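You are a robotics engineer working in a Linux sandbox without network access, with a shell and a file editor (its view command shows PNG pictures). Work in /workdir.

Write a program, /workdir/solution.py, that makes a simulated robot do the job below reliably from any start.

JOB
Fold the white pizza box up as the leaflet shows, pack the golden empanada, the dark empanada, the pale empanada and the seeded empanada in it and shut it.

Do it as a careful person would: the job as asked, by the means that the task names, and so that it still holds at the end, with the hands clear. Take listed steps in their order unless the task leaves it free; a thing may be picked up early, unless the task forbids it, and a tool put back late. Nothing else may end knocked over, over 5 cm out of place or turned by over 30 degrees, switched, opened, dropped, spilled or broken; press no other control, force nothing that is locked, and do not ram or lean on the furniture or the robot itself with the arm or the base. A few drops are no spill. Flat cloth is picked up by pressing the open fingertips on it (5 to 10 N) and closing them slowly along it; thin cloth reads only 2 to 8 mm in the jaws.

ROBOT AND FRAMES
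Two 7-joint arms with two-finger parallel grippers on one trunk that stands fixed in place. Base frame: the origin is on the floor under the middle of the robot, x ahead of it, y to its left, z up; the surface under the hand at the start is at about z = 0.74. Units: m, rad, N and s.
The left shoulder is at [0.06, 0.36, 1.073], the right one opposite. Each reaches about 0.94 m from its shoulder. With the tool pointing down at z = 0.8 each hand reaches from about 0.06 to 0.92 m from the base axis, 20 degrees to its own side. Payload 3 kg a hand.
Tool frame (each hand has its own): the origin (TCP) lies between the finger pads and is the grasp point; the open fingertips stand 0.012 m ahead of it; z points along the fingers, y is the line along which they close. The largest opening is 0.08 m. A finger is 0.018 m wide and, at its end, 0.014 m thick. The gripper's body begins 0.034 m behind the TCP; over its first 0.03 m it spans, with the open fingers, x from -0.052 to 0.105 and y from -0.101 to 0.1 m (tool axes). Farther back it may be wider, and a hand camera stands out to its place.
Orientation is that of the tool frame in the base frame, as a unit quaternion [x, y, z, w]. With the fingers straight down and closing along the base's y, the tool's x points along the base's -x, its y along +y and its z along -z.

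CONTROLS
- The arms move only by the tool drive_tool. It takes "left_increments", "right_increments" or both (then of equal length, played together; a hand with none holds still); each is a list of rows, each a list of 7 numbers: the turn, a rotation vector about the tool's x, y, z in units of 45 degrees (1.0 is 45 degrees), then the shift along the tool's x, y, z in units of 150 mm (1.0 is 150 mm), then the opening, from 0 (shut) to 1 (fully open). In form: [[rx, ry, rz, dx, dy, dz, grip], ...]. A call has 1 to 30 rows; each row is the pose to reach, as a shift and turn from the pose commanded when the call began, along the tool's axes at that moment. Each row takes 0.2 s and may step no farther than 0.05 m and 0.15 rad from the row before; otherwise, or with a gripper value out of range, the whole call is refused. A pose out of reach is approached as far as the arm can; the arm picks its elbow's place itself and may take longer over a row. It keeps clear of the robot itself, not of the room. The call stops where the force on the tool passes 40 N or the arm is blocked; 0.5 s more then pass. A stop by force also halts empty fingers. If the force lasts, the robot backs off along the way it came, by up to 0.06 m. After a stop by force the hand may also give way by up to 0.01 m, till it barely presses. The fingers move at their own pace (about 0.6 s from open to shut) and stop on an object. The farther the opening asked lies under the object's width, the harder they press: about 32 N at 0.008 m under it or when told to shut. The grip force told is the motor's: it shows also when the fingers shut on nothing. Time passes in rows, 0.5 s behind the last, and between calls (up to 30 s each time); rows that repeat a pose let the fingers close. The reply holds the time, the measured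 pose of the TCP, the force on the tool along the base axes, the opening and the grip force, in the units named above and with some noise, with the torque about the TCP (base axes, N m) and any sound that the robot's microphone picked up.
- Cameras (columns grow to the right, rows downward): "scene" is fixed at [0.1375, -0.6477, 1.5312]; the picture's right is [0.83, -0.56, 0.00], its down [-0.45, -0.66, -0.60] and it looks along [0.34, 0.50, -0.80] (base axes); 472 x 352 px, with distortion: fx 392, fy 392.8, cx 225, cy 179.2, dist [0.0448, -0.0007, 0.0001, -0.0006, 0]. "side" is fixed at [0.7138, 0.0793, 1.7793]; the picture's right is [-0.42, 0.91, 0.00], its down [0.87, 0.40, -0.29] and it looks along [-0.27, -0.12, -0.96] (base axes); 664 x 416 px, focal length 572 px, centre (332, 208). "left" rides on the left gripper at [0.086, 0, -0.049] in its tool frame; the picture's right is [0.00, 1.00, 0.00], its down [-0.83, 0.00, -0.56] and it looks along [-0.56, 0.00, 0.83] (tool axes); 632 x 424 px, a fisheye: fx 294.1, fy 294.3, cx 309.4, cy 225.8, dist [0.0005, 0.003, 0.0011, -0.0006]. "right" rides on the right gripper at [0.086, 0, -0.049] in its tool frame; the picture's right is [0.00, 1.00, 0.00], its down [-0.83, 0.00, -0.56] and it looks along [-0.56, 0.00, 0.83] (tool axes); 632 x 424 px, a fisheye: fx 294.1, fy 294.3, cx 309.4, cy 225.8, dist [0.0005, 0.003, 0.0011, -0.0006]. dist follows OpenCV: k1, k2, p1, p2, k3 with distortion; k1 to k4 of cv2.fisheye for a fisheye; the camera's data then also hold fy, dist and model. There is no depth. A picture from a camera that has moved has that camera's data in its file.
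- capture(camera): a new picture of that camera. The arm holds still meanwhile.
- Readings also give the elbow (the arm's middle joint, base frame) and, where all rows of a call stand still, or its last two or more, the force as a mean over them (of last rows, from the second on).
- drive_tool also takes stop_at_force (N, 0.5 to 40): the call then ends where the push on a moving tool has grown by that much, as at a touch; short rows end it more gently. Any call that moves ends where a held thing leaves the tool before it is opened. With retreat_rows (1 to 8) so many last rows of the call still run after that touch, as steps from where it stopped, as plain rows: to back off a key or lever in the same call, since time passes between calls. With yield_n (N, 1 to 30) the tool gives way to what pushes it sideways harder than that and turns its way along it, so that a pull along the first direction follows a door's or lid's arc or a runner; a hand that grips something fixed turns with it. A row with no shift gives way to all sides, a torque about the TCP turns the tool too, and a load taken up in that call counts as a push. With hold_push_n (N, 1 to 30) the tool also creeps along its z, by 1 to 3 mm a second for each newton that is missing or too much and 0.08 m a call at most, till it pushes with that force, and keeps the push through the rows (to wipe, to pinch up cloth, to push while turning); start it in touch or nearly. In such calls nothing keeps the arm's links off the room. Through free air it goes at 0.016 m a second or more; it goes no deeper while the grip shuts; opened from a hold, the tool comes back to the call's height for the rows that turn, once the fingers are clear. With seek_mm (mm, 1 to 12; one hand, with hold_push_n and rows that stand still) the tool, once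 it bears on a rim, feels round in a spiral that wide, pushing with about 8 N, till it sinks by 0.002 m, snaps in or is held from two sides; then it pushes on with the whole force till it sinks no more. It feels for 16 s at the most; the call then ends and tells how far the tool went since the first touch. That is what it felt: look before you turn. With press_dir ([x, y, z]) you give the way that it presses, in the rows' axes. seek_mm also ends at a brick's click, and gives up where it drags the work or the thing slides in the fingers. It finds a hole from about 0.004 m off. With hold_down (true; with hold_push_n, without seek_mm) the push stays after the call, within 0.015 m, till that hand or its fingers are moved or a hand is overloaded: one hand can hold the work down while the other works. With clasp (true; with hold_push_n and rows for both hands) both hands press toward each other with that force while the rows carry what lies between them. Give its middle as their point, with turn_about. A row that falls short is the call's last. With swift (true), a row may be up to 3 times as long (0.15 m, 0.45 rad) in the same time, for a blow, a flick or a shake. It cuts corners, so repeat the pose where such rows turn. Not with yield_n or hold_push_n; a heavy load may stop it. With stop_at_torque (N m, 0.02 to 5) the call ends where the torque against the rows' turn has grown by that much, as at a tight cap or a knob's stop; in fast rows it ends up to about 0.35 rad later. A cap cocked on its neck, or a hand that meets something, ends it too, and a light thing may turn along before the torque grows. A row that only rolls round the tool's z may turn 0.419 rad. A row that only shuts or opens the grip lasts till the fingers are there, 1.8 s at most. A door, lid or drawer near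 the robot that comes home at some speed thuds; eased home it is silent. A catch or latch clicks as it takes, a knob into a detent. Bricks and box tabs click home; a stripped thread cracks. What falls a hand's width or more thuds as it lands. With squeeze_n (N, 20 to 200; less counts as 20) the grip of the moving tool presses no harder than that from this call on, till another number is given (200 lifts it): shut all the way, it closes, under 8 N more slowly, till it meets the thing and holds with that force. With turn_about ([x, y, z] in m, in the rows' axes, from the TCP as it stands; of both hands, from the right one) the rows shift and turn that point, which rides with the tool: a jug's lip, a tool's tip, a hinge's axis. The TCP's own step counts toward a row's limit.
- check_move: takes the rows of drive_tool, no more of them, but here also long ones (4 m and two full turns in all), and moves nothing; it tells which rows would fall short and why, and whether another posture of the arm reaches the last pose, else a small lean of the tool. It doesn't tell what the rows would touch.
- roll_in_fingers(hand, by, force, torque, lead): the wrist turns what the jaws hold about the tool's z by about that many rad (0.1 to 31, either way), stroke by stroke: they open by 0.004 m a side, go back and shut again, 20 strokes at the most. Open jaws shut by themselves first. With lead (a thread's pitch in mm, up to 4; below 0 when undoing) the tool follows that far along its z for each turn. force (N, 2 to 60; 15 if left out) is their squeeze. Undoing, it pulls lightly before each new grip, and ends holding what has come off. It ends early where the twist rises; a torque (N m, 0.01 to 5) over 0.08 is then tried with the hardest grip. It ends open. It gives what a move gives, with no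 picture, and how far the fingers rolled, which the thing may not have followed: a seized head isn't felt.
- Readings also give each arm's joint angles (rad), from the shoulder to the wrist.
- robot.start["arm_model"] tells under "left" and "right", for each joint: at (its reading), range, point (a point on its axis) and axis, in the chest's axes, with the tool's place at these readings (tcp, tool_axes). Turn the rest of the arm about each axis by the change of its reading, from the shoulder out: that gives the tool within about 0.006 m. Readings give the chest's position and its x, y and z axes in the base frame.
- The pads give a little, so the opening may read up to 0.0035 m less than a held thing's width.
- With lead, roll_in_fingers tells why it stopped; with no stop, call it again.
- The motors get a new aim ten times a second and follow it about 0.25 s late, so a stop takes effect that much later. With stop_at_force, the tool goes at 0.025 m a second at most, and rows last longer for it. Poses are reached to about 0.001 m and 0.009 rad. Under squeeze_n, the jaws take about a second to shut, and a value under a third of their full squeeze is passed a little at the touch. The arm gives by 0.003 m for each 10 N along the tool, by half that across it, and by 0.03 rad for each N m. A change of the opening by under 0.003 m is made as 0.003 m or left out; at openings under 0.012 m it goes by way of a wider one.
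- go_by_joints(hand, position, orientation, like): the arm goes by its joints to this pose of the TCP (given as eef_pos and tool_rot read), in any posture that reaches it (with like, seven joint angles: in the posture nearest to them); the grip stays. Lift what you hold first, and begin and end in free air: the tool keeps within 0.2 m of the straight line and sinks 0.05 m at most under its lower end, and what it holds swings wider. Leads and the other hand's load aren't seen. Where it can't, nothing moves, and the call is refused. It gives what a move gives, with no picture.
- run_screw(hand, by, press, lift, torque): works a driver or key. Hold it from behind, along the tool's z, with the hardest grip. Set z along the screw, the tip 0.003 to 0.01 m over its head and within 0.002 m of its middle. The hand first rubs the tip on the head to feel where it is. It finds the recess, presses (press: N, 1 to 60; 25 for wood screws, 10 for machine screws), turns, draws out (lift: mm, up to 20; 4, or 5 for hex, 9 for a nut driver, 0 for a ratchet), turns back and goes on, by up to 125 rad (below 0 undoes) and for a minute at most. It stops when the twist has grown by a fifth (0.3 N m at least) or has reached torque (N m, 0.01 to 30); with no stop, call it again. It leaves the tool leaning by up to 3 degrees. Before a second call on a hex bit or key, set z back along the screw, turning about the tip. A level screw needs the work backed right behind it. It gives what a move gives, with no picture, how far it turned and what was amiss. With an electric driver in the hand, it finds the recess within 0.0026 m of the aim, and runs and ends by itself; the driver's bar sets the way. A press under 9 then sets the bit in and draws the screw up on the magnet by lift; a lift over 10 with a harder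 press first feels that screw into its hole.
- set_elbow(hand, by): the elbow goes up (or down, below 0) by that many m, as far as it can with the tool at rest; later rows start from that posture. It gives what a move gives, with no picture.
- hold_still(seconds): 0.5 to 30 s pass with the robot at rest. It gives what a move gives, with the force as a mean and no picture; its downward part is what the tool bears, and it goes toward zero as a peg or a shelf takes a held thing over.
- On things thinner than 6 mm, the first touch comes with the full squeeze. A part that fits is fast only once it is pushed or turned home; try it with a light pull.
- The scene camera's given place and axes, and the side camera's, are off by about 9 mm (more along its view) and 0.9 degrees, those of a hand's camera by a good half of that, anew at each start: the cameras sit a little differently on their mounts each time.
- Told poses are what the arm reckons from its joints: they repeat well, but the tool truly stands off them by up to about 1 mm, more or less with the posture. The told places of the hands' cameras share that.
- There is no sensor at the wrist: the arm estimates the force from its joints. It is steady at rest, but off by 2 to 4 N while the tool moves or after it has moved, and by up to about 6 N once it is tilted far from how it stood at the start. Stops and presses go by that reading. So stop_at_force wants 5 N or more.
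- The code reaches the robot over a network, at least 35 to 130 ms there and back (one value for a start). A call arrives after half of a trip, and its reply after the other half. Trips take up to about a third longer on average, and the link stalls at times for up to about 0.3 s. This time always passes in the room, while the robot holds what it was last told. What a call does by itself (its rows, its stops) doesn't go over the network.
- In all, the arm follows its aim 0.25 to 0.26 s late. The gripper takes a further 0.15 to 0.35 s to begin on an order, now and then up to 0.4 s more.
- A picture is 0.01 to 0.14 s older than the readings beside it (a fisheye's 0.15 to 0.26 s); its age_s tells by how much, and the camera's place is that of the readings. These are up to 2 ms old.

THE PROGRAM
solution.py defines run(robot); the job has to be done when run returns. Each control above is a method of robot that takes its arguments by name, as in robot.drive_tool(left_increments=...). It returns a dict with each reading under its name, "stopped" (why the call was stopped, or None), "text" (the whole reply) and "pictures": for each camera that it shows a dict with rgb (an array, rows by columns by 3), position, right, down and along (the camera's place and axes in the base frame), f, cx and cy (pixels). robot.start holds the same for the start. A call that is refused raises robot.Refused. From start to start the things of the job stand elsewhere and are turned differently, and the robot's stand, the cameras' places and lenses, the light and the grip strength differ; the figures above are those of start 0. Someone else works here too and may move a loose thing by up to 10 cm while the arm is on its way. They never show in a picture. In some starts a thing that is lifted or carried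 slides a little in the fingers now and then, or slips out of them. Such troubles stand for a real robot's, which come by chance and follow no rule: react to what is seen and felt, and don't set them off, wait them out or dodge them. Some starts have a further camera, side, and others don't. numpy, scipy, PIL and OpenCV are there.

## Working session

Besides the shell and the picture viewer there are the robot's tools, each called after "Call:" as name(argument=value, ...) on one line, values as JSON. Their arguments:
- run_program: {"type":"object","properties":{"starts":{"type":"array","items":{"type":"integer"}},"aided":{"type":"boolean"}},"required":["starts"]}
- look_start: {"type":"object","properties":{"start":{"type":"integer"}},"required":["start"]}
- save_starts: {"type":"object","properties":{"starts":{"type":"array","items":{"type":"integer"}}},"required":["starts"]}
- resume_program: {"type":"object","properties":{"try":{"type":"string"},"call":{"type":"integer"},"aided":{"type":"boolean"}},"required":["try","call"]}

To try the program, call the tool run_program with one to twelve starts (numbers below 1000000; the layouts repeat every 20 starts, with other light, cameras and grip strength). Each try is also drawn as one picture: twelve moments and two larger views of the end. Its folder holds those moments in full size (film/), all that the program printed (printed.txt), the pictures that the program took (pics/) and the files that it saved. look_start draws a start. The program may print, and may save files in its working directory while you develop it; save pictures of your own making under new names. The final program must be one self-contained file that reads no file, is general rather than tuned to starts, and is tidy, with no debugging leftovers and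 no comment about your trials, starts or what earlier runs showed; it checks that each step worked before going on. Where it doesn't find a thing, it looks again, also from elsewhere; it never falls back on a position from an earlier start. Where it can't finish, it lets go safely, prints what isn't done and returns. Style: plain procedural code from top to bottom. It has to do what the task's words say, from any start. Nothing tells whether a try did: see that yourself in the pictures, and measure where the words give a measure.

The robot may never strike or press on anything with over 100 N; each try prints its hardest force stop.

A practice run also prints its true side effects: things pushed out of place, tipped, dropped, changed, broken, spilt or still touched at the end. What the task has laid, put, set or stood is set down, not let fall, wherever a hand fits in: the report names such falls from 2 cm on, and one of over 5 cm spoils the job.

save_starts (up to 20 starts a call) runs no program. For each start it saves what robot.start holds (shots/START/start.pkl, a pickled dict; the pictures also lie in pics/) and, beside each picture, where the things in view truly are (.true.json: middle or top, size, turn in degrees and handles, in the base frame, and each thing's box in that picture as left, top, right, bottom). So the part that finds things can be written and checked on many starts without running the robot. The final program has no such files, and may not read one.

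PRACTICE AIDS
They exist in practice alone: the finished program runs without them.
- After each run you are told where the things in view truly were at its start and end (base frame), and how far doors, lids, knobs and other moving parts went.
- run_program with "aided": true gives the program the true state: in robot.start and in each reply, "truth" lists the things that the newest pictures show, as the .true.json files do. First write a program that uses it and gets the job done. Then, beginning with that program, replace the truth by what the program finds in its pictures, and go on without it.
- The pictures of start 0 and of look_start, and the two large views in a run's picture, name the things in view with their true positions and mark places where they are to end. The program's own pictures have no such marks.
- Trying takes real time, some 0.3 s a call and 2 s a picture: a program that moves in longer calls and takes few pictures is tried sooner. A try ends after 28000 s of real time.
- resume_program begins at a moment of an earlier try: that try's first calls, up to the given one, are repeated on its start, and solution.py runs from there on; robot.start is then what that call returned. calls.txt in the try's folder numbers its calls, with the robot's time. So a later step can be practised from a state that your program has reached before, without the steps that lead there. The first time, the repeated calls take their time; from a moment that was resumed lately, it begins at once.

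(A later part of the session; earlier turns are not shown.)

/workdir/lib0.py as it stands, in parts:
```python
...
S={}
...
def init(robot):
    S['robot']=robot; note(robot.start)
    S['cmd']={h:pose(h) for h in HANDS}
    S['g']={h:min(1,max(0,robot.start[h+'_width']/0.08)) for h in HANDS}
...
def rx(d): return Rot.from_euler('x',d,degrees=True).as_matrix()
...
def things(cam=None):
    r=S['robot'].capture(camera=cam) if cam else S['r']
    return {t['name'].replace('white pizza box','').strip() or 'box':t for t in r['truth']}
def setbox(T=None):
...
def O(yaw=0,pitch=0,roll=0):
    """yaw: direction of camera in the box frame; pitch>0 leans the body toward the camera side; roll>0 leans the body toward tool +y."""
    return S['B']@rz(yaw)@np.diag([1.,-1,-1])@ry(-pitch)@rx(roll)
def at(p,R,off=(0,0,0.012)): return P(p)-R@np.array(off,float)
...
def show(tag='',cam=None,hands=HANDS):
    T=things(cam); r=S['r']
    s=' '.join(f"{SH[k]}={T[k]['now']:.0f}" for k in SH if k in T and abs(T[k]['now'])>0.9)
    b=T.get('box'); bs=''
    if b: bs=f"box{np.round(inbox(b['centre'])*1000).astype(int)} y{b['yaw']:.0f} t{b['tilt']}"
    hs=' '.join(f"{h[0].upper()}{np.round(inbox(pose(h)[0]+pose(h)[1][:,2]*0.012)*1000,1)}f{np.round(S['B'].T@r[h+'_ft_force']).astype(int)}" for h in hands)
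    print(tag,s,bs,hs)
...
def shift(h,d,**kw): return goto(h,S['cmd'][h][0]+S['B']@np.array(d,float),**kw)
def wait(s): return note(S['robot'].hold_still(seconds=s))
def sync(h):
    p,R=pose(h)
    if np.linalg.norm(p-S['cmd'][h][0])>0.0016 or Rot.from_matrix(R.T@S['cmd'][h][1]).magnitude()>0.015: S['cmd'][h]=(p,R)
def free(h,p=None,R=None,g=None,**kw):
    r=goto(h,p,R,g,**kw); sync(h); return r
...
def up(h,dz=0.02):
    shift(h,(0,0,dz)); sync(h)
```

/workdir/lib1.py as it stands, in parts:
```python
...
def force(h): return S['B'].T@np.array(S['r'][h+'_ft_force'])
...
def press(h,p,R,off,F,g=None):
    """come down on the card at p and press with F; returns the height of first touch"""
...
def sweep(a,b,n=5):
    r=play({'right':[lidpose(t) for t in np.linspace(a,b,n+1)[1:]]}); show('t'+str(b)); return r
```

Call:
resume_program(try="038_start18", call=288, aided=true)

```text
start 18: the program ran to its end; ended at 566 s after 56 calls; force stops 0; side effects: none; picture: runs/042_start18/film.png
truly, at the start (base frame, m): white pizza box middle [0.542, -0.082, 0.741], turned 177.0 degrees; golden empanada middle [0.73, 0.349, 0.767], turned -169.0 degrees; white pizza box inside top [0.542, -0.084, 0.743], turned 177.0 degrees; dark empanada middle [0.708, 0.426, 0.767], turned -162.0 degrees; pale empanada middle [0.613, 0.318, 0.767], turned -160.0 degrees; seeded empanada middle [0.594, 0.396, 0.767], turned -167.0 degrees; serving board middle [0.661, 0.375, 0.747], turned 105.0 degrees; white pizza box left side middle [0.669, -0.088, 0.741], turned to 0.0 degrees (shut 90.0, open 0.0); white pizza box back wall middle [0.537, -0.199, 0.741], turned to -0.0 degrees (shut 90.0, open 0.0); white pizza box left back ear middle [0.663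, -0.205, 0.741], turned to 0.0 degrees (shut 90.0, open 0.0); white pizza box front wall middle [0.548, 0.035, 0.741], turned to -0.0 degrees (shut 90.0, open 0.0); white pizza box left front ear middle [0.675, 0.029, 0.741], turned to -0.0 degrees (shut 90.0, open 0.0); white pizza box wall top middle [0.549, 0.064, 0.741], turned to -0.0 degrees (shut 90.0, open 0.0); white pizza box right side middle [0.415, -0.076, 0.741], turned to 0.0 degrees (shut 90.0, open 0.0); white pizza box right back ear middle [0.41, -0.192, 0.741], turned to 0.0 degrees (shut 90.0, open 0.0); white pizza box inner wall middle [0.551, 0.092, 0.741], turned to -0.0 degrees (shut 90.0, open 0.0)
truly, at the end (base frame, m): white pizza box middle [0.578, 0.169, 0.742], turned 167.0 degrees; golden empanada middle [0.731, 0.351, 0.767], turned -170.0 degrees; white pizza box inside top [0.578, 0.167, 0.744], turned 167.0 degrees; dark empanada middle [0.71, 0.428, 0.767], turned -163.0 degrees; pale empanada middle [0.613, 0.322, 0.767], turned -161.0 degrees; seeded empanada middle [0.595, 0.4, 0.767], turned -168.0 degrees; white pizza box lid flap middle [0.516, -0.102, 0.857], turned to 103.2 degrees (shut 90.0, open 0.0); white pizza box lid middle [0.53, -0.041, 0.801], turned to 6.9 degrees (shut 90.0, open 0.0); white pizza box left back ear middle [0.63, 0.065, 0.768], turned to 86.6 degrees (shut 90.0, open 0.0); white pizza box back wall middle [0.552, 0.056, 0.751], turned to 21.7 degrees (shut 90.0, open 0.0); white pizza box right back ear middle [0.487, 0.097, 0.767], turned to 86.9 degrees (shut 90.0, open 0.0); white pizza box right lid wing middle [0.435, -0.013, 0.82], turned to 84.4 degrees (shut 90.0, open 0.0); white pizza box left lid wing middle [0.628, -0.057,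 0.82], turned to 85.4 degrees (shut 90.0, open 0.0); white pizza box left side middle [0.678, 0.146, 0.768], turned to 88.8 degrees (shut 90.0, open 0.0); white pizza box right side middle [0.479, 0.191, 0.768], turned to 89.0 degrees (shut 90.0, open 0.0); white pizza box wall top middle [0.598, 0.255, 0.795], turned to 81.9 degrees (shut 90.0, open 0.0)
truly, parts that move: white pizza box left side turns from 90 (shut) to 0 (open) degrees: 0 at the start, 0 to 88.8 on the way, 88.8 at the end; white pizza box back wall turns from 90 (shut) to 0 (open) degrees: -0 at the start, -0 to 90.5 on the way, 21.7 at the end; white pizza box left back ear turns from 90 (shut) to 0 (open) degrees: 0 at the start, 0 to 90 on the way, 86.6 at the end; white pizza box front wall turns from 90 (shut) to 0 (open) degrees: -0 at the start, -0 to 90.5 on the way, 89.5 at the end; white pizza box left front ear turns from 90 (shut) to 0 (open) degrees: -0 at the start, -0 to -0 on the way, -0 at the end; white pizza box wall top turns from 90 (shut) to 0 (open) degrees: -0 at the start, -0 to 81.9 on the way, 81.9 at the end; white pizza box right side turns from 90 (shut) to 0 (open) degrees: 0 at the start, 0 to 89 on the way, 89 at the end; white pizza box right back ear turns from 90 (shut) to 0 (open) degrees: 0 at the start, 0 to 90 on the way, 86.9 at the end
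 t0 L[ -0.7 -81.9  57.9]f[ 3 -2 12] R[ -0.4 299.1  58.4]f[0 0 1]
t60 LS=89 RS=89 LB=87 RB=87 Bk=58 Lid=2 LW=88 RW=88 Fl=103 box[-1  1  2] y166 t0 L[ -0.7 -81.8  57.9]f[ 3 -3 12] R[ -0.4 203.6 177.1]f[1 1 0]
t90 LS=89 RS=89 LB=89 RB=89 Bk=85 Lid=7 LW=88 RW=88 Fl=103 box[-1  1  2] y166 t0 L[ -0.8 -81.9  57.9]f[ 2 -2 12] R[ -0.2 100.5 205.6]f[0 1 0]
t105 LS=89 RS=89 LB=90 RB=90 Bk=90 Lid=14 LW=88 RW=88 Fl=103 box[-1  1  2] y166 t0 L[ -0.8 -82.2  57.9]f[ 2 -3 12] R[ -0.4  60.4 201.4]f[1 2 1]
t120 LS=89 RS=89 LB=90 RB=90 Bk=90 Lid=29 LW=88 RW=88 Fl=103 box[-1  1  2] y166 t0 L[ -0.9 -82.2  57.9]f[ 2 -4 12] R[  0.2  23.2 187. ]f[0 2 1]
 LS=89 RS=89 LB=87 RB=87 T=82 I=97 Bk=40 Lid=9 RW=88 Fl=103 box[  -1 -206    1] y166 t0 L[   0.9 -182.4   92.5]f[0 0 1] R[  0.1  22.9 186.8]f[0 0 0]
t130 LS=89 RS=89 LB=87 RB=87 T=82 Bk=38 Lid=9 LW=88 RW=88 Fl=112 box[  -1 -224    1] y166 t0 L[   0.4 -182.4   92.5]f[0 0 0] R[ -0.3   0.2 172.3]f[0 3 2]
t140 LS=89 RS=89 LB=87 RB=87 T=82 Bk=34 Lid=9 LW=88 RW=88 Fl=133 box[   0 -236    1] y167 t0 L[   0.5 -182.6   92.5]f[0 0 0] R[ -0.  -18.8 153.7]f[-2  2  2]
t150 LS=89 RS=89 LB=87 RB=87 T=82 Bk=33 Lid=9 LW=88 RW=88 Fl=104 box[   0 -236    1] y167 t0 L[   0.5 -182.3   92.5]f[ 0 -1  0] R[  0.3 -34.9 132. ]f[-1  1  3]
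t160 LS=89 RS=89 LB=87 RB=87 T=82 Bk=33 Lid=9 LW=88 RW=88 Fl=103 box[   0 -236    1] y167 t0 L[   0.5 -182.3   92.5]f[ 0 -1  0] R[ -0.2 -46.1 108.6]f[-1  1  2]
t166 LS=89 RS=89 LB=87 RB=87 T=82 Bk=33 Lid=8 LW=88 RW=87 Fl=103 box[   0 -236    1] y167 t0 L[   0.3 -182.4   92.4]f[ 0 -1  0] R[  0.1 -51.2  92.2]f[-3  0  1]
t172 LS=89 RS=89 LB=87 RB=87 T=82 Bk=32 Lid=7 LW=86 RW=85 Fl=103 box[   0 -236    1] y167 t0 L[   0.5 -182.3   92.5]f[ 1 -1 -1] R[  0.2 -54.3  77.2]f[-1  0  2]
t177 LS=89 RS=89 LB=87 RB=87 T=82 Bk=26 Lid=9 LW=85 RW=84 Fl=111 box[   1 -238    2] y167 t1 L[   0.4 -182.4   92.4]f[ 0 -1 -1] R[  0.  -55.4  63.4]f[1 1 1]
t180 LS=89 RS=89 LB=87 RB=87 T=82 Bk=23 Lid=7 LW=85 RW=84 Fl=115 box[   2 -240    2] y167 t1 L[   0.4 -182.4   92.4]f[ 1 -1 -1] R[  0.2 -56.2  55.3]f[-1  1  3]
t181.5 LS=89 RS=89 LB=87 RB=87 T=82 Bk=22 Lid=7 LW=85 RW=84 Fl=118 box[   2 -240    2] y167 t1 L[   0.5 -182.3   92.5]f[ 1 -1 -1] R[  0.4 -56.9  50.8]f[-1  2  2]
held LS=89 RS=89 LB=87 RB=87 T=82 Bk=22 Lid=7 LW=85 RW=84 Fl=118 box[   2 -240    2] y167 t1 R[  0.3 -56.8  50.8]f[-1  1  1]
rel LS=89 RS=89 LB=87 RB=87 T=82 Bk=22 Lid=7 LW=85 RW=84 Fl=103 box[   2 -240    2] y167 t1 L[   0.4 -182.4   92.4]f[ 0  0 -1] R[  0.1 -56.  150.9]f[-1 -1 -1]
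```

```bash
cd /workdir; head -22 runs/042_start18/printed.txt
```

```text
0.0029 20.1
24 LS=89 RS=89 LB=87 F=90 T=82 I=97 Bk=14 Lid=9 LW=90 Fl=103 box[0 0 4] y167 t2 L[ -2.4 -83.   57.3]f[ 2 -3 16] R[-96.1 235.3  89.4]f[-3  4 -1]
44 LS=89 RS=89 LB=87 F=90 T=82 I=97 Bk=34 Lid=10 LW=90 Fl=103 box[ 0 -1  4] y166 t1 L[ -2.4 -82.7  57.3]f[ 1 -3 16] R[-96.1 194.  132.3]f[-3  5 -2]
64 LS=89 RS=89 LB=87 F=90 T=82 I=97 Bk=58 Lid=6 LW=90 Fl=103 box[ 0 -1  2] y166 t1 L[ -2.5 -82.3  57.4]f[ 2 -3 18] R[-96.  141.3 157.5]f[-4  4 -1]
back LS=89 RS=89 LB=87 F=90 T=82 I=97 Bk=33 Lid=6 LW=90 Fl=103 box[0 0 2] y166 t0 L[ -2.8 -82.2  57.4]f[ 1 -3 17] R[-95.7 205.3 121.8]f[-1 -4  1]
rel LS=89 RS=89 LB=87 RB=87 F=90 T=82 I=97 Lid=-2 LW=88 Fl=103 box[0 0 1] y166 t0 L[ -1.4 -82.3 150. ]f[ 0 -1  0] R[-95.6 175.7 220.9]f[0 1 0]
t30 LS=89 RS=89 LB=87 RB=87 T=82 Bk=30 LW=88 RW=88 Fl=103 box[-1  0  2] y166 t0 L[ -0.4 -81.8  57.9]f[ 4 -1 11] R[  0.2 283.6  93.4]f[1 1 0]
t60 LS=89 RS=89 LB=87 RB=87 T=82 Bk=54 Lid=7 LW=88 RW=88 Fl=103 box[-1  0  2] y166 t0 L[ -0.4 -82.1  57.9]f[ 4 -2 12] R[  0.4 203.8 176.6]f[ 0 -1 -2]
t90 LS=89 RS=89 LB=89 RB=89 T=82 Bk=83 Lid=9 LW=88 RW=88 Fl=103 box[-1  1  2] y166 t0 L[ -0.5 -81.8  57.9]f[ 4 -2 13] R[  0.  100.6 204.8]f[1 2 2]
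held LS=89 RS=89 LB=89 RB=89 Bk=83 Lid=9 LW=88 RW=88 Fl=103 box[-1  1  2] y166 t0 L[ -0.7 -81.9  57.9]f[ 3 -2 12] R[ -0.2 101.  205. ]f[1 2 2]
t50 LS=89 RS=89 LB=87 RB=87 Bk=48 Lid=2 LW=88 RW=88 Fl=103 box[-1  1  1] y166 t0 L[ -0.7 -81.8  57.9]f[ 3 -3 12] R[ -0.1 234.9 153.9]f[ 1 -1  3]
t20 LS=89 RS=89 LB=87 RB=87 Bk=35 LW=88 RW=88 Fl=103 box[-1  1  1] y166 t0 L[ -0.7 -81.9  57.9]f[ 4 -3 14] R[ -0.6 298.9  58.8]f[0 0 2]
rest LS=89 RS=89 LB=87 RB=87 Bk=35 LW=88 RW=88 Fl=103 box[-1  1  1] y166 t0 L[ -0.7 -81.9  57.9]f[ 3 -2 12] R[ -0.4 299.1  58.4]f[0 0 1]
t60 LS=89 RS=89 LB=87 RB=87 Bk=58 Lid=2 LW=88 RW=88 Fl=103 box[-1  1  2] y166 t0 L[ -0.7 -81.8  57.9]f[ 3 -3 12] R[ -0.4 203.6 177.1]f[1 1 0]
t90 LS=89 RS=89 LB=89 RB=89 Bk=85 Lid=7 LW=88 RW=88 Fl=103 box[-1  1  2] y166 t0 L[ -0.8 -81.9  57.9]f[ 2 -2 12] R[ -0.2 100.5 205.6]f[0 1 0]
t105 LS=89 RS=89 LB=90 RB=90 Bk=90 Lid=14 LW=88 RW=88 Fl=103 box[-1  1  2] y166 t0 L[ -0.8 -82.2  57.9]f[ 2 -3 12] R[ -0.4  60.4 201.4]f[1 2 1]
t120 LS=89 RS=89 LB=90 RB=90 Bk=90 Lid=29 LW=88 RW=88 Fl=103 box[-1  1  2] y166 t0 L[ -0.9 -82.2  57.9]f[ 2 -4 12] R[  0.2  23.2 187. ]f[0 2 1]
 LS=89 RS=89 LB=87 RB=87 T=82 I=97 Bk=40 Lid=9 RW=88 Fl=103 box[  -1 -206    1] y166 t0 L[   0.9 -182.4   92.5]f[0 0 1] R[  0.1  22.9 186.8]f[0 0 0]
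t130 LS=89 RS=89 LB=87 RB=87 T=82 Bk=38 Lid=9 LW=88 RW=88 Fl=112 box[  -1 -224    1] y166 t0 L[   0.4 -182.4   92.5]f[0 0 0] R[ -0.3   0.2 172.3]f[0 3 2]
t140 LS=89 RS=89 LB=87 RB=87 T=82 Bk=34 Lid=9 LW=88 RW=88 Fl=133 box[   0 -236    1] y167 t0 L[   0.5 -182.6   92.5]f[0 0 0] R[ -0.  -18.8 153.7]f[-2  2  2]
t150 LS=89 RS=89 LB=87 RB=87 T=82 Bk=33 Lid=9 LW=88 RW=88 Fl=104 box[   0 -236    1] y167 t0 L[   0.5 -182.3   92.5]f[ 0 -1  0] R[  0.3 -34.9 132. ]f[-1  1  3]
t160 LS=89 RS=89 LB=87 RB=87 T=82 Bk=33 Lid=9 LW=88 RW=88 Fl=103 box[   0 -236    1] y167 t0 L[   0.5 -182.3   92.5]f[ 0 -1  0] R[ -0.2 -46.1 108.6]f[-1  1  2]
```

View /workdir/runs/042_start18/film.png

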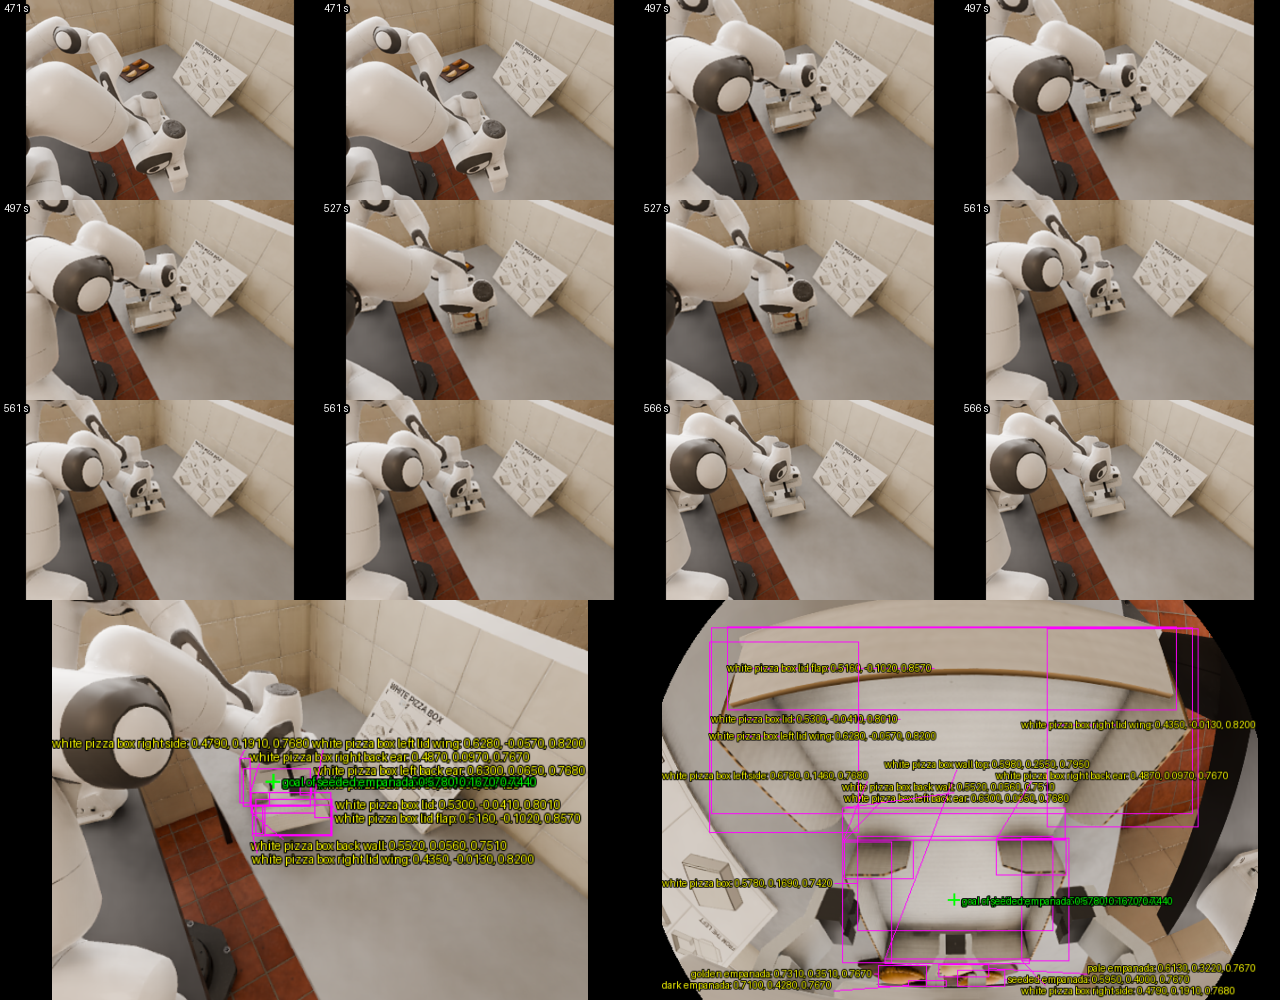

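```bash
cd /workdir
grep -n capture runs/041_start18/calls.txt | tail -6; wc -l runs/041_start18/calls.txt
```

```text
350:350 565.7 s capture
352:352 567.3 s capture
365:365 589.2 s capture
368:368 595.4 s capture
384:384 619.0 s capture
394:394 639.8 s capture
394 runs/041_start18/calls.txt
```

```bash
cd /workdir; cat >> lib1.py <<'E'
def sweep_in(lean=42):
    RH=O(-90,lean); oh=(0.005,0,0.012)
    free('left',at((0,-0.088,0.15),RH,oh),RH,0); press('left',(0,-0.09,0.055),RH,oh,12,0)
    p,R,_=lidpose(10,0.02)
    free('right',p+Z*0.22+S['B']@np.array([0,0.03,0]),R,1); free('right',p+S['B']@np.array([0,0.03,0])); free('right',p)
def lidpose(t,away=0):
    lean=np.interp(t,[0,90,150,175],[40,30,25,10]); R=O(90,lean)
    b,l=min(t,90),max(t-90,0)
    piv=np.array([0,0.0916,0.0015])+rx(b)@np.array([0,0.0509,0])
    if t<90-lean: p=piv+rx(t)@np.array([0,0.1745,-0.0015]); off=(-0.009,0,-0.006)
    else: p=piv+rx(t)@np.array([0,0.1565,-0.0015]); off=(-0.009*np.clip((180-t-lean)/5,-1,1),0,0.012)
    return at(p,R,off)+S['B']@np.array([0,away,0]),R,None
E
cat > exp.py <<'E'
def run(robot):
  try:
    init(robot)
    setbox(things('side'))
    sweep_in()
    for a,b in ((10,60),(60,90),(90,120),(120,130),(130,140),(140,148)): sweep(a,b)
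    shift('left',(0,-0.01,0.01)); sync('left'); shift('left',(0,-0.1,0.06)); show('',cam='side')
    for a,b in ((148,155),(155,160),(160,166),(166,172),(172,177),(177,180),(180,181.5)):
        r=sweep(a,b,3)
        if r['stopped']: break
    wait(8); show('held',hands=('right',)); up('right',0.1); wait(3); show('rel',cam='side')
  except SystemExit: pass
E
cat lib0.py lib1.py exp.py > solution.py
```

```text
(no output)
```

Call:
resume_program(try="041_start18", call=368, aided=true)

```text
start 18: the program ran to its end; ended at 644 s after 30 calls; force stops 0; side effects: empanada box lid is still touched; picture: runs/043_start18/film.png
truly, at the start (base frame, m): white pizza box middle [0.542, -0.082, 0.741], turned 177.0 degrees; golden empanada middle [0.73, 0.349, 0.767], turned -169.0 degrees; white pizza box inside top [0.542, -0.084, 0.743], turned 177.0 degrees; dark empanada middle [0.708, 0.426, 0.767], turned -162.0 degrees; pale empanada middle [0.613, 0.318, 0.767], turned -160.0 degrees; seeded empanada middle [0.594, 0.396, 0.767], turned -167.0 degrees; serving board middle [0.661, 0.375, 0.747], turned 105.0 degrees; white pizza box left side middle [0.669, -0.088, 0.741], turned to 0.0 degrees (shut 90.0, open 0.0); white pizza box back wall middle [0.537, -0.199, 0.741], turned to -0.0 degrees (shut 90.0, open 0.0); white pizza box left back ear middle [0.663, -0.205, 0.741], turned to 0.0 degrees (shut 90.0, open 0.0); white pizza box front wall middle [0.548, 0.035, 0.741], turned to -0.0 degrees (shut 90.0, open 0.0); white pizza box left front ear middle [0.675, 0.029, 0.741], turned to -0.0 degrees (shut 90.0, open 0.0); white pizza box wall top middle [0.549, 0.064, 0.741], turned to -0.0 degrees (shut 90.0, open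 0.0); white pizza box right side middle [0.415, -0.076, 0.741], turned to 0.0 degrees (shut 90.0, open 0.0); white pizza box right back ear middle [0.41, -0.192, 0.741], turned to 0.0 degrees (shut 90.0, open 0.0); white pizza box inner wall middle [0.551, 0.092, 0.741], turned to -0.0 degrees (shut 90.0, open 0.0)
truly, at the end (base frame, m): white pizza box middle [0.523, -0.064, 0.741], turned 166.0 degrees; golden empanada middle [0.471, -0.095, 0.756], turned 8.0 degrees; white pizza box inside top [0.523, -0.065, 0.743], turned 166.0 degrees; dark empanada middle [0.491, -0.027, 0.756], turned -13.0 degrees; pale empanada middle [0.554, -0.114, 0.756], turned 166.0 degrees; seeded empanada middle [0.57, -0.045, 0.756], turned 166.0 degrees; white pizza box lid flap middle [0.52, -0.077, 0.922], turned to 102.4 degrees (shut 90.0, open 0.0); white pizza box wall top middle [0.544, 0.022, 0.793], turned to 81.8 degrees (shut 90.0, open 0.0); white pizza box front wall middle [0.545, 0.026, 0.767], turned to 89.5 degrees (shut 90.0, open 0.0); white pizza box lid middle [0.506, -0.134, 0.861], turned to 58.3 degrees (shut 90.0, open 0.0); white pizza box right lid wing middle [0.416, -0.092, 0.854], turned to 88.4 degrees (shut 90.0, open 0.0); white pizza box left lid wing middle [0.605, -0.139, 0.854], turned to 88.3 degrees (shut 90.0, open 0.0); white pizza box right side middle [0.424, -0.039, 0.767], turned to 89.3 degrees (shut 90.0, open 0.0); white pizza box left side middle [0.622, -0.088, 0.767], turned to 89.3 degrees (shut 90.0, open 0.0); white pizza box right back ear middle [0.431, -0.133, 0.767], turned to 87.6 degrees (shut 90.0, open 0.0); white pizza box left back ear middle [0.573, -0.168, 0.767], turned to 87.6 degrees (shut 90.0, open 0.0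)
truly, parts that move: white pizza box left side turns from 90 (shut) to 0 (open) degrees: 0 at the start, 0 to 89.3 on the way, 89.3 at the end; white pizza box back wall turns from 90 (shut) to 0 (open) degrees: -0 at the start, -0 to 90.5 on the way, 61.8 at the end; white pizza box left back ear turns from 90 (shut) to 0 (open) degrees: 0 at the start, 0 to 90 on the way, 87.6 at the end; white pizza box front wall turns from 90 (shut) to 0 (open) degrees: -0 at the start, -0 to 90.5 on the way, 89.5 at the end; white pizza box left front ear turns from 90 (shut) to 0 (open) degrees: -0 at the start, -0 to -0 on the way, -0 at the end; white pizza box wall top turns from 90 (shut) to 0 (open) degrees: -0 at the start, -0 to 81.8 on the way, 81.8 at the end; white pizza box right side turns from 90 (shut) to 0 (open) degrees: 0 at the start, 0 to 89.3 on the way, 89.3 at the end; white pizza box right back ear turns from 90 (shut) to 0 (open) degrees: 0 at the start, 0 to 90 on the way, 87.6 at the end
t60 LS=88 RS=89 RB=87 F=90 T=82 Bk=28 Lid=41 LW=88 RW=88 Fl=103 box[0 0 1] y166 t0 L[  0.2 -86.8  58.4]f[ 3 -2 14] R[  0.  205.  175.4]f[1 4 0]
t90 LS=89 RS=89 RB=88 F=90 T=82 Bk=64 Lid=33 LW=88 RW=88 Fl=103 box[0 0 1] y166 t0 L[  0.2 -86.8  58.4]f[ 3 -2 14] R[ -0.3 101.5 204.9]f[2 2 1]
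t120 LS=89 RS=89 LB=89 F=90 T=82 Bk=86 Lid=35 LW=88 RW=88 Fl=103 box[0 0 1] y166 t0 L[  0.2 -86.8  58.4]f[ 3 -2 14] R[  0.4  23.4 185.8]f[0 1 1]
t130 LS=89 RS=89 LB=90 F=90 T=82 Bk=90 Lid=39 LW=88 RW=88 Fl=103 box[0 0 1] y166 t0 L[  0.2 -86.8  58.4]f[ 3 -2 14] R[  0.4   0.9 170. ]f[1 3 1]
t140 LS=89 RS=89 LB=90 F=90 T=82 Bk=90 Lid=49 LW=88 RW=88 Fl=103 box[0 0 1] y166 t0 L[ -0.1 -86.8  58.2]f[ 3 -2 14] R[  0.4 -19.2 151.1]f[2 2 1]
t148 LS=89 RS=89 RB=90 F=90 T=82 Bk=90 Lid=57 LW=88 RW=88 Fl=103 box[0 0 1] y166 t0 L[ -0.1 -86.8  58.2]f[ 3 -2 14] R[  0.8 -32.1 134.1]f[1 1 1]
 LS=89 RS=89 F=90 T=82 I=97 Bk=90 Lid=57 LW=88 RW=88 Fl=103 box[0 0 1] y166 t0 L[   0.9 -195.9  124.4]f[1 0 0] R[  0.4 -32.  134. ]f[0 2 1]
t155 LS=89 RS=89 F=90 T=82 I=97 Bk=90 Lid=64 LW=88 RW=88 Fl=103 box[ 0 -1  1] y166 t0 L[   1.  -196.3  124.1]f[1 0 0] R[  0.4 -44.8 118.7]f[2 3 2]
t160 LS=89 RS=89 F=90 T=82 I=97 Bk=90 Lid=69 LW=88 RW=88 Fl=103 box[ 0 -1  1] y166 t0 L[   0.9 -196.4  124.1]f[1 0 0] R[  0.3 -53.4 107.6]f[0 1 2]
t166 LS=89 RS=89 F=90 T=82 I=97 Bk=90 Lid=75 LW=88 RW=88 Fl=103 box[ 0 -1  1] y166 t0 L[   0.9 -196.4  124. ]f[ 1 -1  1] R[  0.5 -61.9  93.3]f[0 1 3]
t172 LS=89 RS=89 F=90 T=82 I=97 Bk=90 Lid=81 LW=88 RW=88 Fl=103 box[ 0 -1  1] y166 t0 L[   0.9 -196.3  124. ]f[ 1 -1  1] R[  1.5 -70.8  78.1]f[-1  2  3]
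t177 LS=89 RS=89 F=90 T=82 I=97 Bk=90 Lid=86 LW=88 RW=88 Fl=102 box[ 0 -1  1] y166 t0 L[   0.9 -196.4  124.1]f[ 0 -2  0] R[  0.7 -74.3  64.9]f[0 1 3]
t180 LS=89 RS=89 F=90 T=82 I=97 Bk=90 Lid=89 LW=88 RW=88 Fl=102 box[ 0 -1  1] y166 t0 L[   0.9 -196.4  124.1]f[ 0 -1  0] R[  0.9 -74.1  56.9]f[-1  0  4]
t181.5 LS=89 RS=89 F=90 T=82 I=97 Bk=90 Lid=91 LW=88 RW=88 Fl=102 box[ 0 -1  1] y166 t0 L[   0.9 -196.3  124.1]f[ 0 -1  0] R[  1.  -74.   52.7]f[2 1 4]
held LS=89 RS=89 F=90 T=82 I=97 Bk=90 Lid=91 LW=88 RW=88 Fl=102 box[ 0 -1  1] y166 t0 R[  1.  -74.1  52.6]f[1 0 3]
rel LS=89 F=90 T=82 Bk=62 Lid=58 LW=88 RW=88 Fl=102 box[ 0 -1  1] y166 t0 L[   0.9 -196.3  124.1]f[1 0 1] R[  1.2 -73.5 151.5]f[ 1 -2  2]
```

View /workdir/runs/043_start18/film.png

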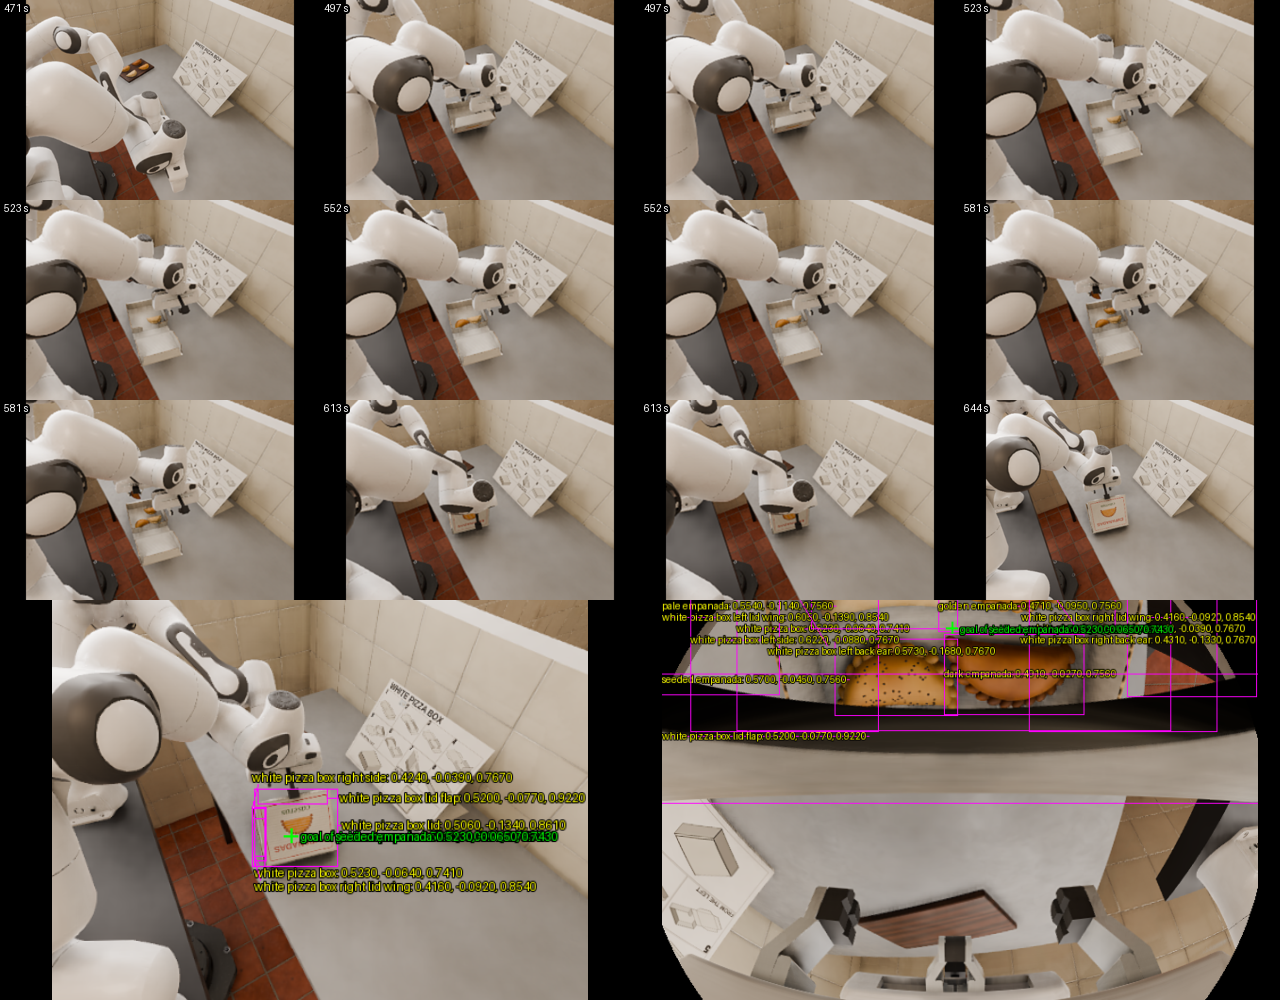

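```bash
cd /workdir; ls v/ ; ls runs/043_start18/pics runs/043_start18/film; tail -12 runs/043_start18/calls.txt; ls runs/00[1-6]*/ | head -60
```

```text
a.png
b.png
scenes.png
runs/043_start18/film:
00_471s.png
01_497s.png
02_497s.png
03_523s.png
04_523s.png
05_552s.png
06_552s.png
07_581s.png
08_581s.png
09_613s.png
10_613s.png
11_644s.png

runs/043_start18/pics:
428_side.json
428_side.png
429_side.json
429_side.png
448_side.json
448_side.png
459_side.json
459_side.png
387 622.0 s capture
388 623.3 s drive_tool
389 624.5 s drive_tool
390 625.7 s drive_tool
391 626.9 s drive_tool
392 628.1 s drive_tool
393 629.3 s drive_tool
394 630.5 s drive_tool
395 639.1 s hold_still
396 640.3 s drive_tool
397 644.0 s hold_still
398 644.0 s capture
runs/002_start5/:
pics

runs/003_start1/:
calls.txt
film
film.png
pics
printed.txt
solution.py

runs/004_start1/:
calls.txt
film
film.png
pics
printed.txt
solution.py

runs/005_start1/:
calls.txt
film
film.png
pics
printed.txt
solution.py

runs/006_start1/:
calls.txt
film
film.png
pics
printed.txt
solution.py
views.pkl
```

```bash
cd /workdir; ls runs/00[1-6]*/pics | grep png | tr '\n' ' '; python3 - <<'E'
import cv2,glob,numpy as np
fs=sorted(glob.glob('runs/00[3-5]_start1/pics/*.png'))
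ims=[cv2.resize(cv2.imread(f),(240,160)) for f in fs]
for f,i in zip(fs,ims): cv2.putText(i,f[5:8]+f.split('/')[-1][:-4],(2,14),0,0.45,(0,0,255),1)
while len(ims)%6: ims.append(np.zeros_like(ims[0]))
cv2.imwrite('v/b.png',np.vstack([np.hstack(ims[i:i+6]) for i in range(0,len(ims),6)]))
E
```

```text
000_left.png 000_right.png 000_scene.png 000_side.png 000_left.png 000_right.png 000_scene.png 000_side.png 002_right.png 004_right.png 006_right.png 009_right.png 011_right.png 013_right.png 014_scene.png 000_left.png 000_right.png 000_scene.png 000_side.png 002_right.png 004_right.png 006_right.png 009_right.png 011_right.png 014_right.png 016_right.png 018_right.png 000_left.png 000_right.png 000_scene.png 000_side.png 007_left.png 010_left.png 014_left.png 017_left.png 021_left.png 025_left.png 000_left.png 000_right.png 000_scene.png 000_side.png 003_right.png 007_right.png 010_right.png 013_right.png 017_right.png 020_right.png 024_right.png 
```

View /workdir/v/b.png

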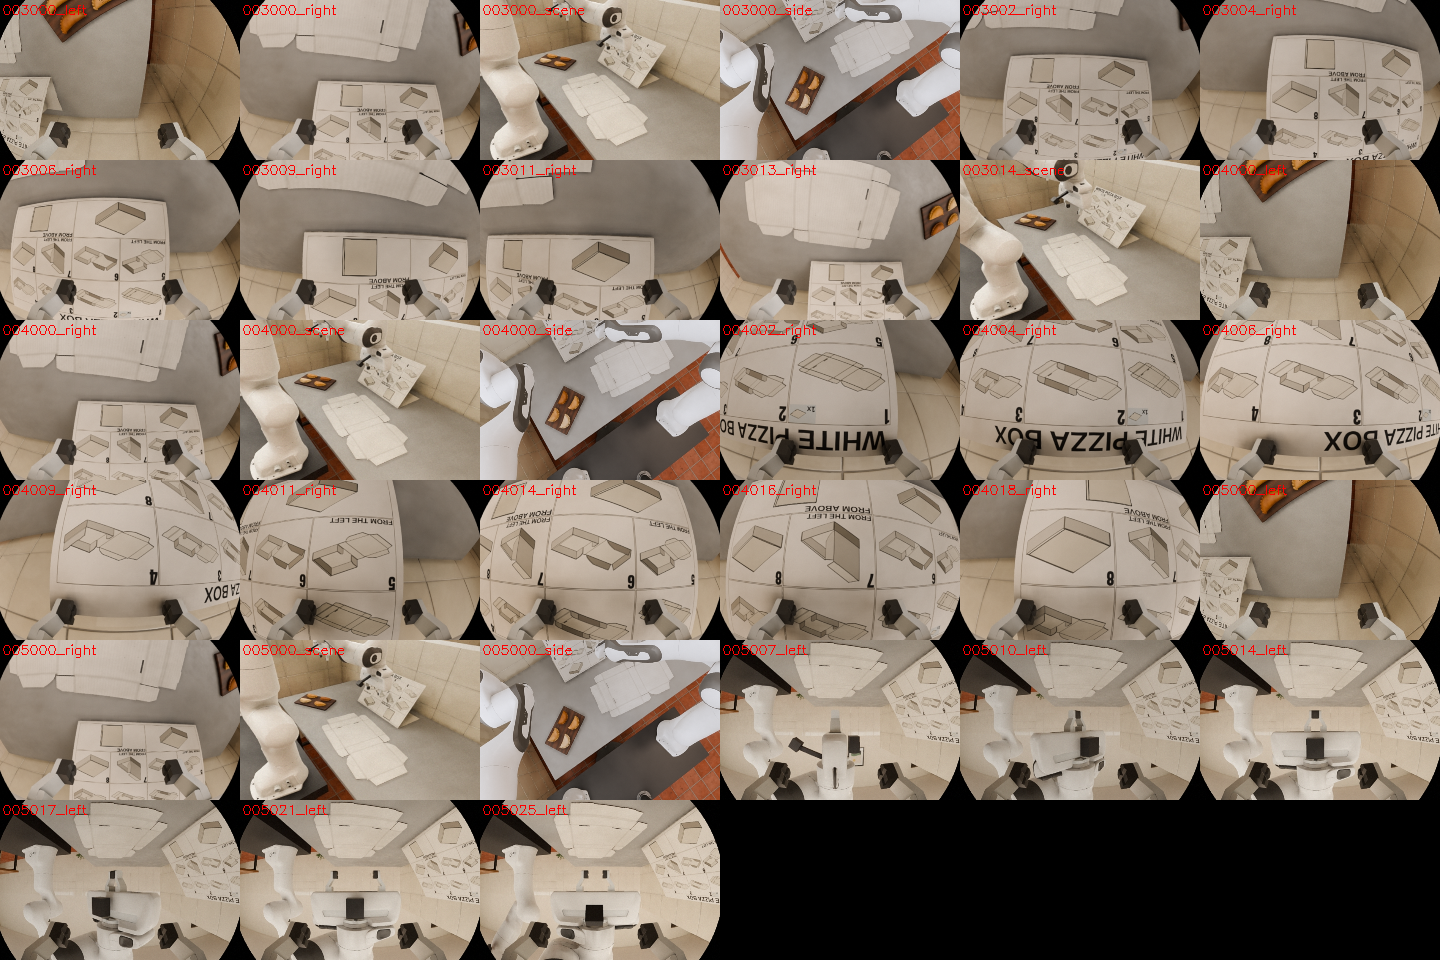

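```bash
cd /workdir; python3 - <<'E'
import cv2,numpy as np
a=[cv2.imread(f)[::-1,::-1] for f in ('runs/004_start1/pics/016_right.png','runs/004_start1/pics/018_right.png','runs/003_start1/pics/011_right.png','runs/003_start1/pics/009_right.png')]
cv2.imwrite('v/b.png',np.vstack([np.hstack(a[:2]),np.hstack(a[2:])]))
E
```

```text
(no output)
```

View /workdir/v/b.png

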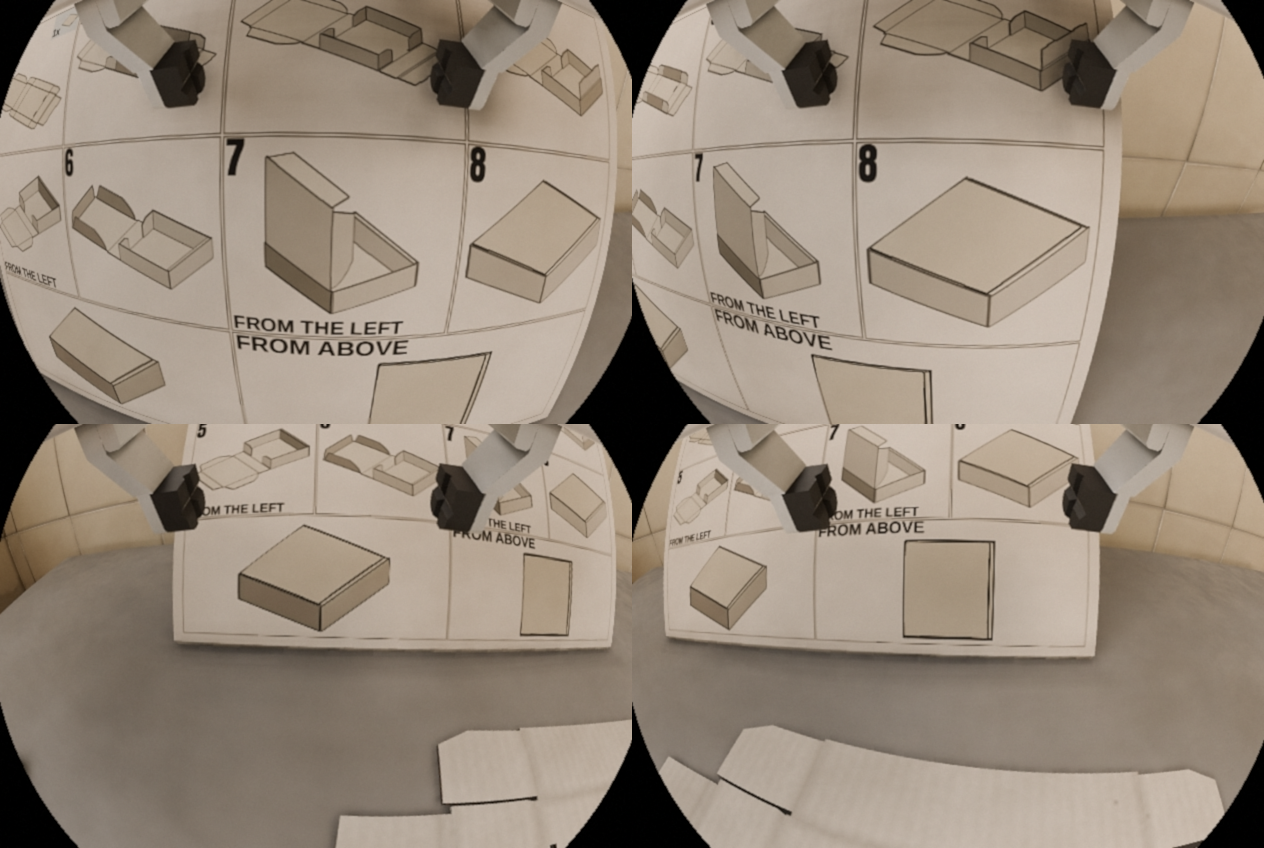

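```bash
cd /workdir; cat > exp.py <<'E'
def run(robot):
  try:
    init(robot)
    setbox(things('side'))
    for k in range(6):
        r=shift('right',(0,0,-0.002)); show(str(k),hands=('right',))
        if force('right')[2]>22: break
    wait(4); show('held',hands=('right',))
    for k in range(5): shift('right',(0,0,0.006)); show('up',hands=('right',))
  except SystemExit: pass
E
cat lib0.py lib1.py exp.py > solution.py
```

```text
(no output)
```

Call:
resume_program(try="043_start18", call=394, aided=true)

```text
start 18: the program ran to its end; ended at 644 s after 13 calls; force stops 0; side effects: empanada box lid is still touched; picture: runs/044_start18/film.png
truly, at the start (base frame, m): white pizza box middle [0.542, -0.082, 0.741], turned 177.0 degrees; golden empanada middle [0.73, 0.349, 0.767], turned -169.0 degrees; white pizza box inside top [0.542, -0.084, 0.743], turned 177.0 degrees; dark empanada middle [0.708, 0.426, 0.767], turned -162.0 degrees; pale empanada middle [0.613, 0.318, 0.767], turned -160.0 degrees; seeded empanada middle [0.594, 0.396, 0.767], turned -167.0 degrees; serving board middle [0.661, 0.375, 0.747], turned 105.0 degrees; white pizza box left side middle [0.669, -0.088, 0.741], turned to 0.0 degrees (shut 90.0, open 0.0); white pizza box back wall middle [0.537, -0.199, 0.741], turned to -0.0 degrees (shut 90.0, open 0.0); white pizza box left back ear middle [0.663, -0.205, 0.741], turned to 0.0 degrees (shut 90.0, open 0.0); white pizza box front wall middle [0.548, 0.035, 0.741], turned to -0.0 degrees (shut 90.0, open 0.0); white pizza box left front ear middle [0.675, 0.029, 0.741], turned to -0.0 degrees (shut 90.0, open 0.0); white pizza box wall top middle [0.549, 0.064, 0.741], turned to -0.0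 degrees (shut 90.0, open 0.0); white pizza box right side middle [0.415, -0.076, 0.741], turned to 0.0 degrees (shut 90.0, open 0.0); white pizza box right back ear middle [0.41, -0.192, 0.741], turned to 0.0 degrees (shut 90.0, open 0.0); white pizza box inner wall middle [0.551, 0.092, 0.741], turned to -0.0 degrees (shut 90.0, open 0.0)
truly, at the end (base frame, m): white pizza box middle [0.523, -0.064, 0.741], turned 166.0 degrees; golden empanada middle [0.471, -0.095, 0.756], turned 8.0 degrees; white pizza box inside top [0.523, -0.065, 0.743], turned 166.0 degrees; dark empanada middle [0.491, -0.027, 0.756], turned -13.0 degrees; pale empanada middle [0.554, -0.114, 0.756], turned 166.0 degrees; seeded empanada middle [0.57, -0.045, 0.756], turned 166.0 degrees; white pizza box wall top middle [0.544, 0.022, 0.793], turned to 81.8 degrees (shut 90.0, open 0.0); white pizza box lid flap middle [0.541, 0.011, 0.787], turned to 102.4 degrees (shut 90.0, open 0.0); white pizza box inner wall middle [0.543, 0.019, 0.768], turned to 97.3 degrees (shut 90.0, open 0.0); white pizza box front wall middle [0.545, 0.026, 0.767], turned to 89.5 degrees (shut 90.0, open 0.0); white pizza box lid middle [0.521, -0.07, 0.8], turned to 86.2 degrees (shut 90.0, open 0.0); white pizza box right front ear middle [0.474, 0.039, 0.767], turned to 89.6 degrees (shut 90.0, open 0.0); white pizza box right lid wing middle [0.428, -0.042, 0.781], turned to 88.4 degrees (shut 90.0, open 0.0); white pizza box left lid wing middle [0.617, -0.088, 0.781], turned to 88.3 degrees (shut 90.0, open 0.0); white pizza box right side middle [0.424, -0.039, 0.767], turned to 89.5 degrees (shut 90.0, open 0.0); white pizza box left side middle [0.622, -0.088, 0.767], turned to 89.5 degrees (shut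 90.0, open 0.0)
truly, parts that move: white pizza box left side turns from 90 (shut) to 0 (open) degrees: 0 at the start, 0 to 89.5 on the way, 89.5 at the end; white pizza box back wall turns from 90 (shut) to 0 (open) degrees: -0 at the start, -0 to -0 on the way, -0 at the end; white pizza box left back ear turns from 90 (shut) to 0 (open) degrees: 0 at the start, 0 to 80.2 on the way, 80.2 at the end; white pizza box front wall turns from 90 (shut) to 0 (open) degrees: -0 at the start, -0 to 89.7 on the way, 89.5 at the end; white pizza box left front ear turns from 90 (shut) to 0 (open) degrees: -0 at the start, -0 to 89.9 on the way, 89.6 at the end; white pizza box wall top turns from 90 (shut) to 0 (open) degrees: -0 at the start, -0 to 81.8 on the way, 81.8 at the end; white pizza box right side turns from 90 (shut) to 0 (open) degrees: 0 at the start, 0 to 89.5 on the way, 89.5 at the end; white pizza box right back ear turns from 90 (shut) to 0 (open) degrees: 0 at the start, 0 to 87.1 on the way, 87.1 at the end
0 RS=89 LF=90 RF=90 F=90 T=82 I=97 Lid=92 LW=88 RW=88 Fl=102 box[0 0 1] y166 t0 R[  1.8 -73.3  50.4]f[0 1 2]
1 RS=90 LF=90 RF=90 F=90 T=82 I=97 Lid=92 LW=88 RW=88 Fl=102 box[0 0 1] y166 t0 R[  1.7 -73.4  48.6]f[1 1 4]
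2 RS=90 LF=90 RF=90 F=90 T=82 I=97 Lid=92 LW=88 RW=88 Fl=102 box[0 0 1] y166 t0 R[  1.7 -73.4  48.5]f[2 2 9]
3 RS=90 LF=90 RF=90 F=90 T=82 I=97 Lid=92 LW=88 RW=88 Fl=102 box[0 0 1] y166 t0 R[  1.7 -73.4  48.4]f[ 3  3 14]
4 RS=90 LF=90 RF=90 F=90 T=82 I=97 Lid=92 LW=88 RW=88 Fl=102 box[0 0 1] y166 t0 R[  1.7 -73.4  48.3]f[ 4  4 16]
5 RS=90 LF=90 RF=90 F=90 T=82 I=97 Lid=92 LW=88 RW=88 Fl=103 box[0 0 1] y166 t0 R[  1.6 -73.4  48.2]f[ 5  5 20]
held RS=90 LF=90 RF=90 F=90 T=82 I=97 Lid=92 LW=88 RW=88 Fl=103 box[0 0 1] y166 t0 R[  1.6 -73.5  48.2]f[ 5  5 20]
up RS=90 LF=90 RF=90 F=90 T=82 I=97 Lid=92 LW=88 RW=88 Fl=102 box[0 0 1] y166 t0 R[  1.6 -73.5  48.4]f[ 2  2 10]
up RS=90 LF=90 RF=90 F=90 T=82 I=97 Lid=91 LW=88 RW=88 Fl=102 box[0 0 1] y166 t0 R[  1.6 -73.5  51.9]f[-1  0  1]
up RS=90 LF=90 RF=90 F=90 T=82 I=97 Lid=90 LW=88 RW=88 Fl=102 box[0 0 1] y166 t0 R[  1.4 -73.2  57.8]f[ 0  1 -2]
up RS=90 LF=90 RF=90 F=90 T=82 I=97 Lid=88 LW=88 RW=88 Fl=102 box[0 0 1] y166 t0 R[  1.5 -73.4  64.1]f[ 0  1 -3]
up RS=90 LF=90 RF=90 F=90 T=82 I=97 Lid=86 LW=88 RW=88 Fl=102 box[0 0 1] y166 t0 R[  1.7 -73.2  70. ]f[ 0 -1 -2]
```

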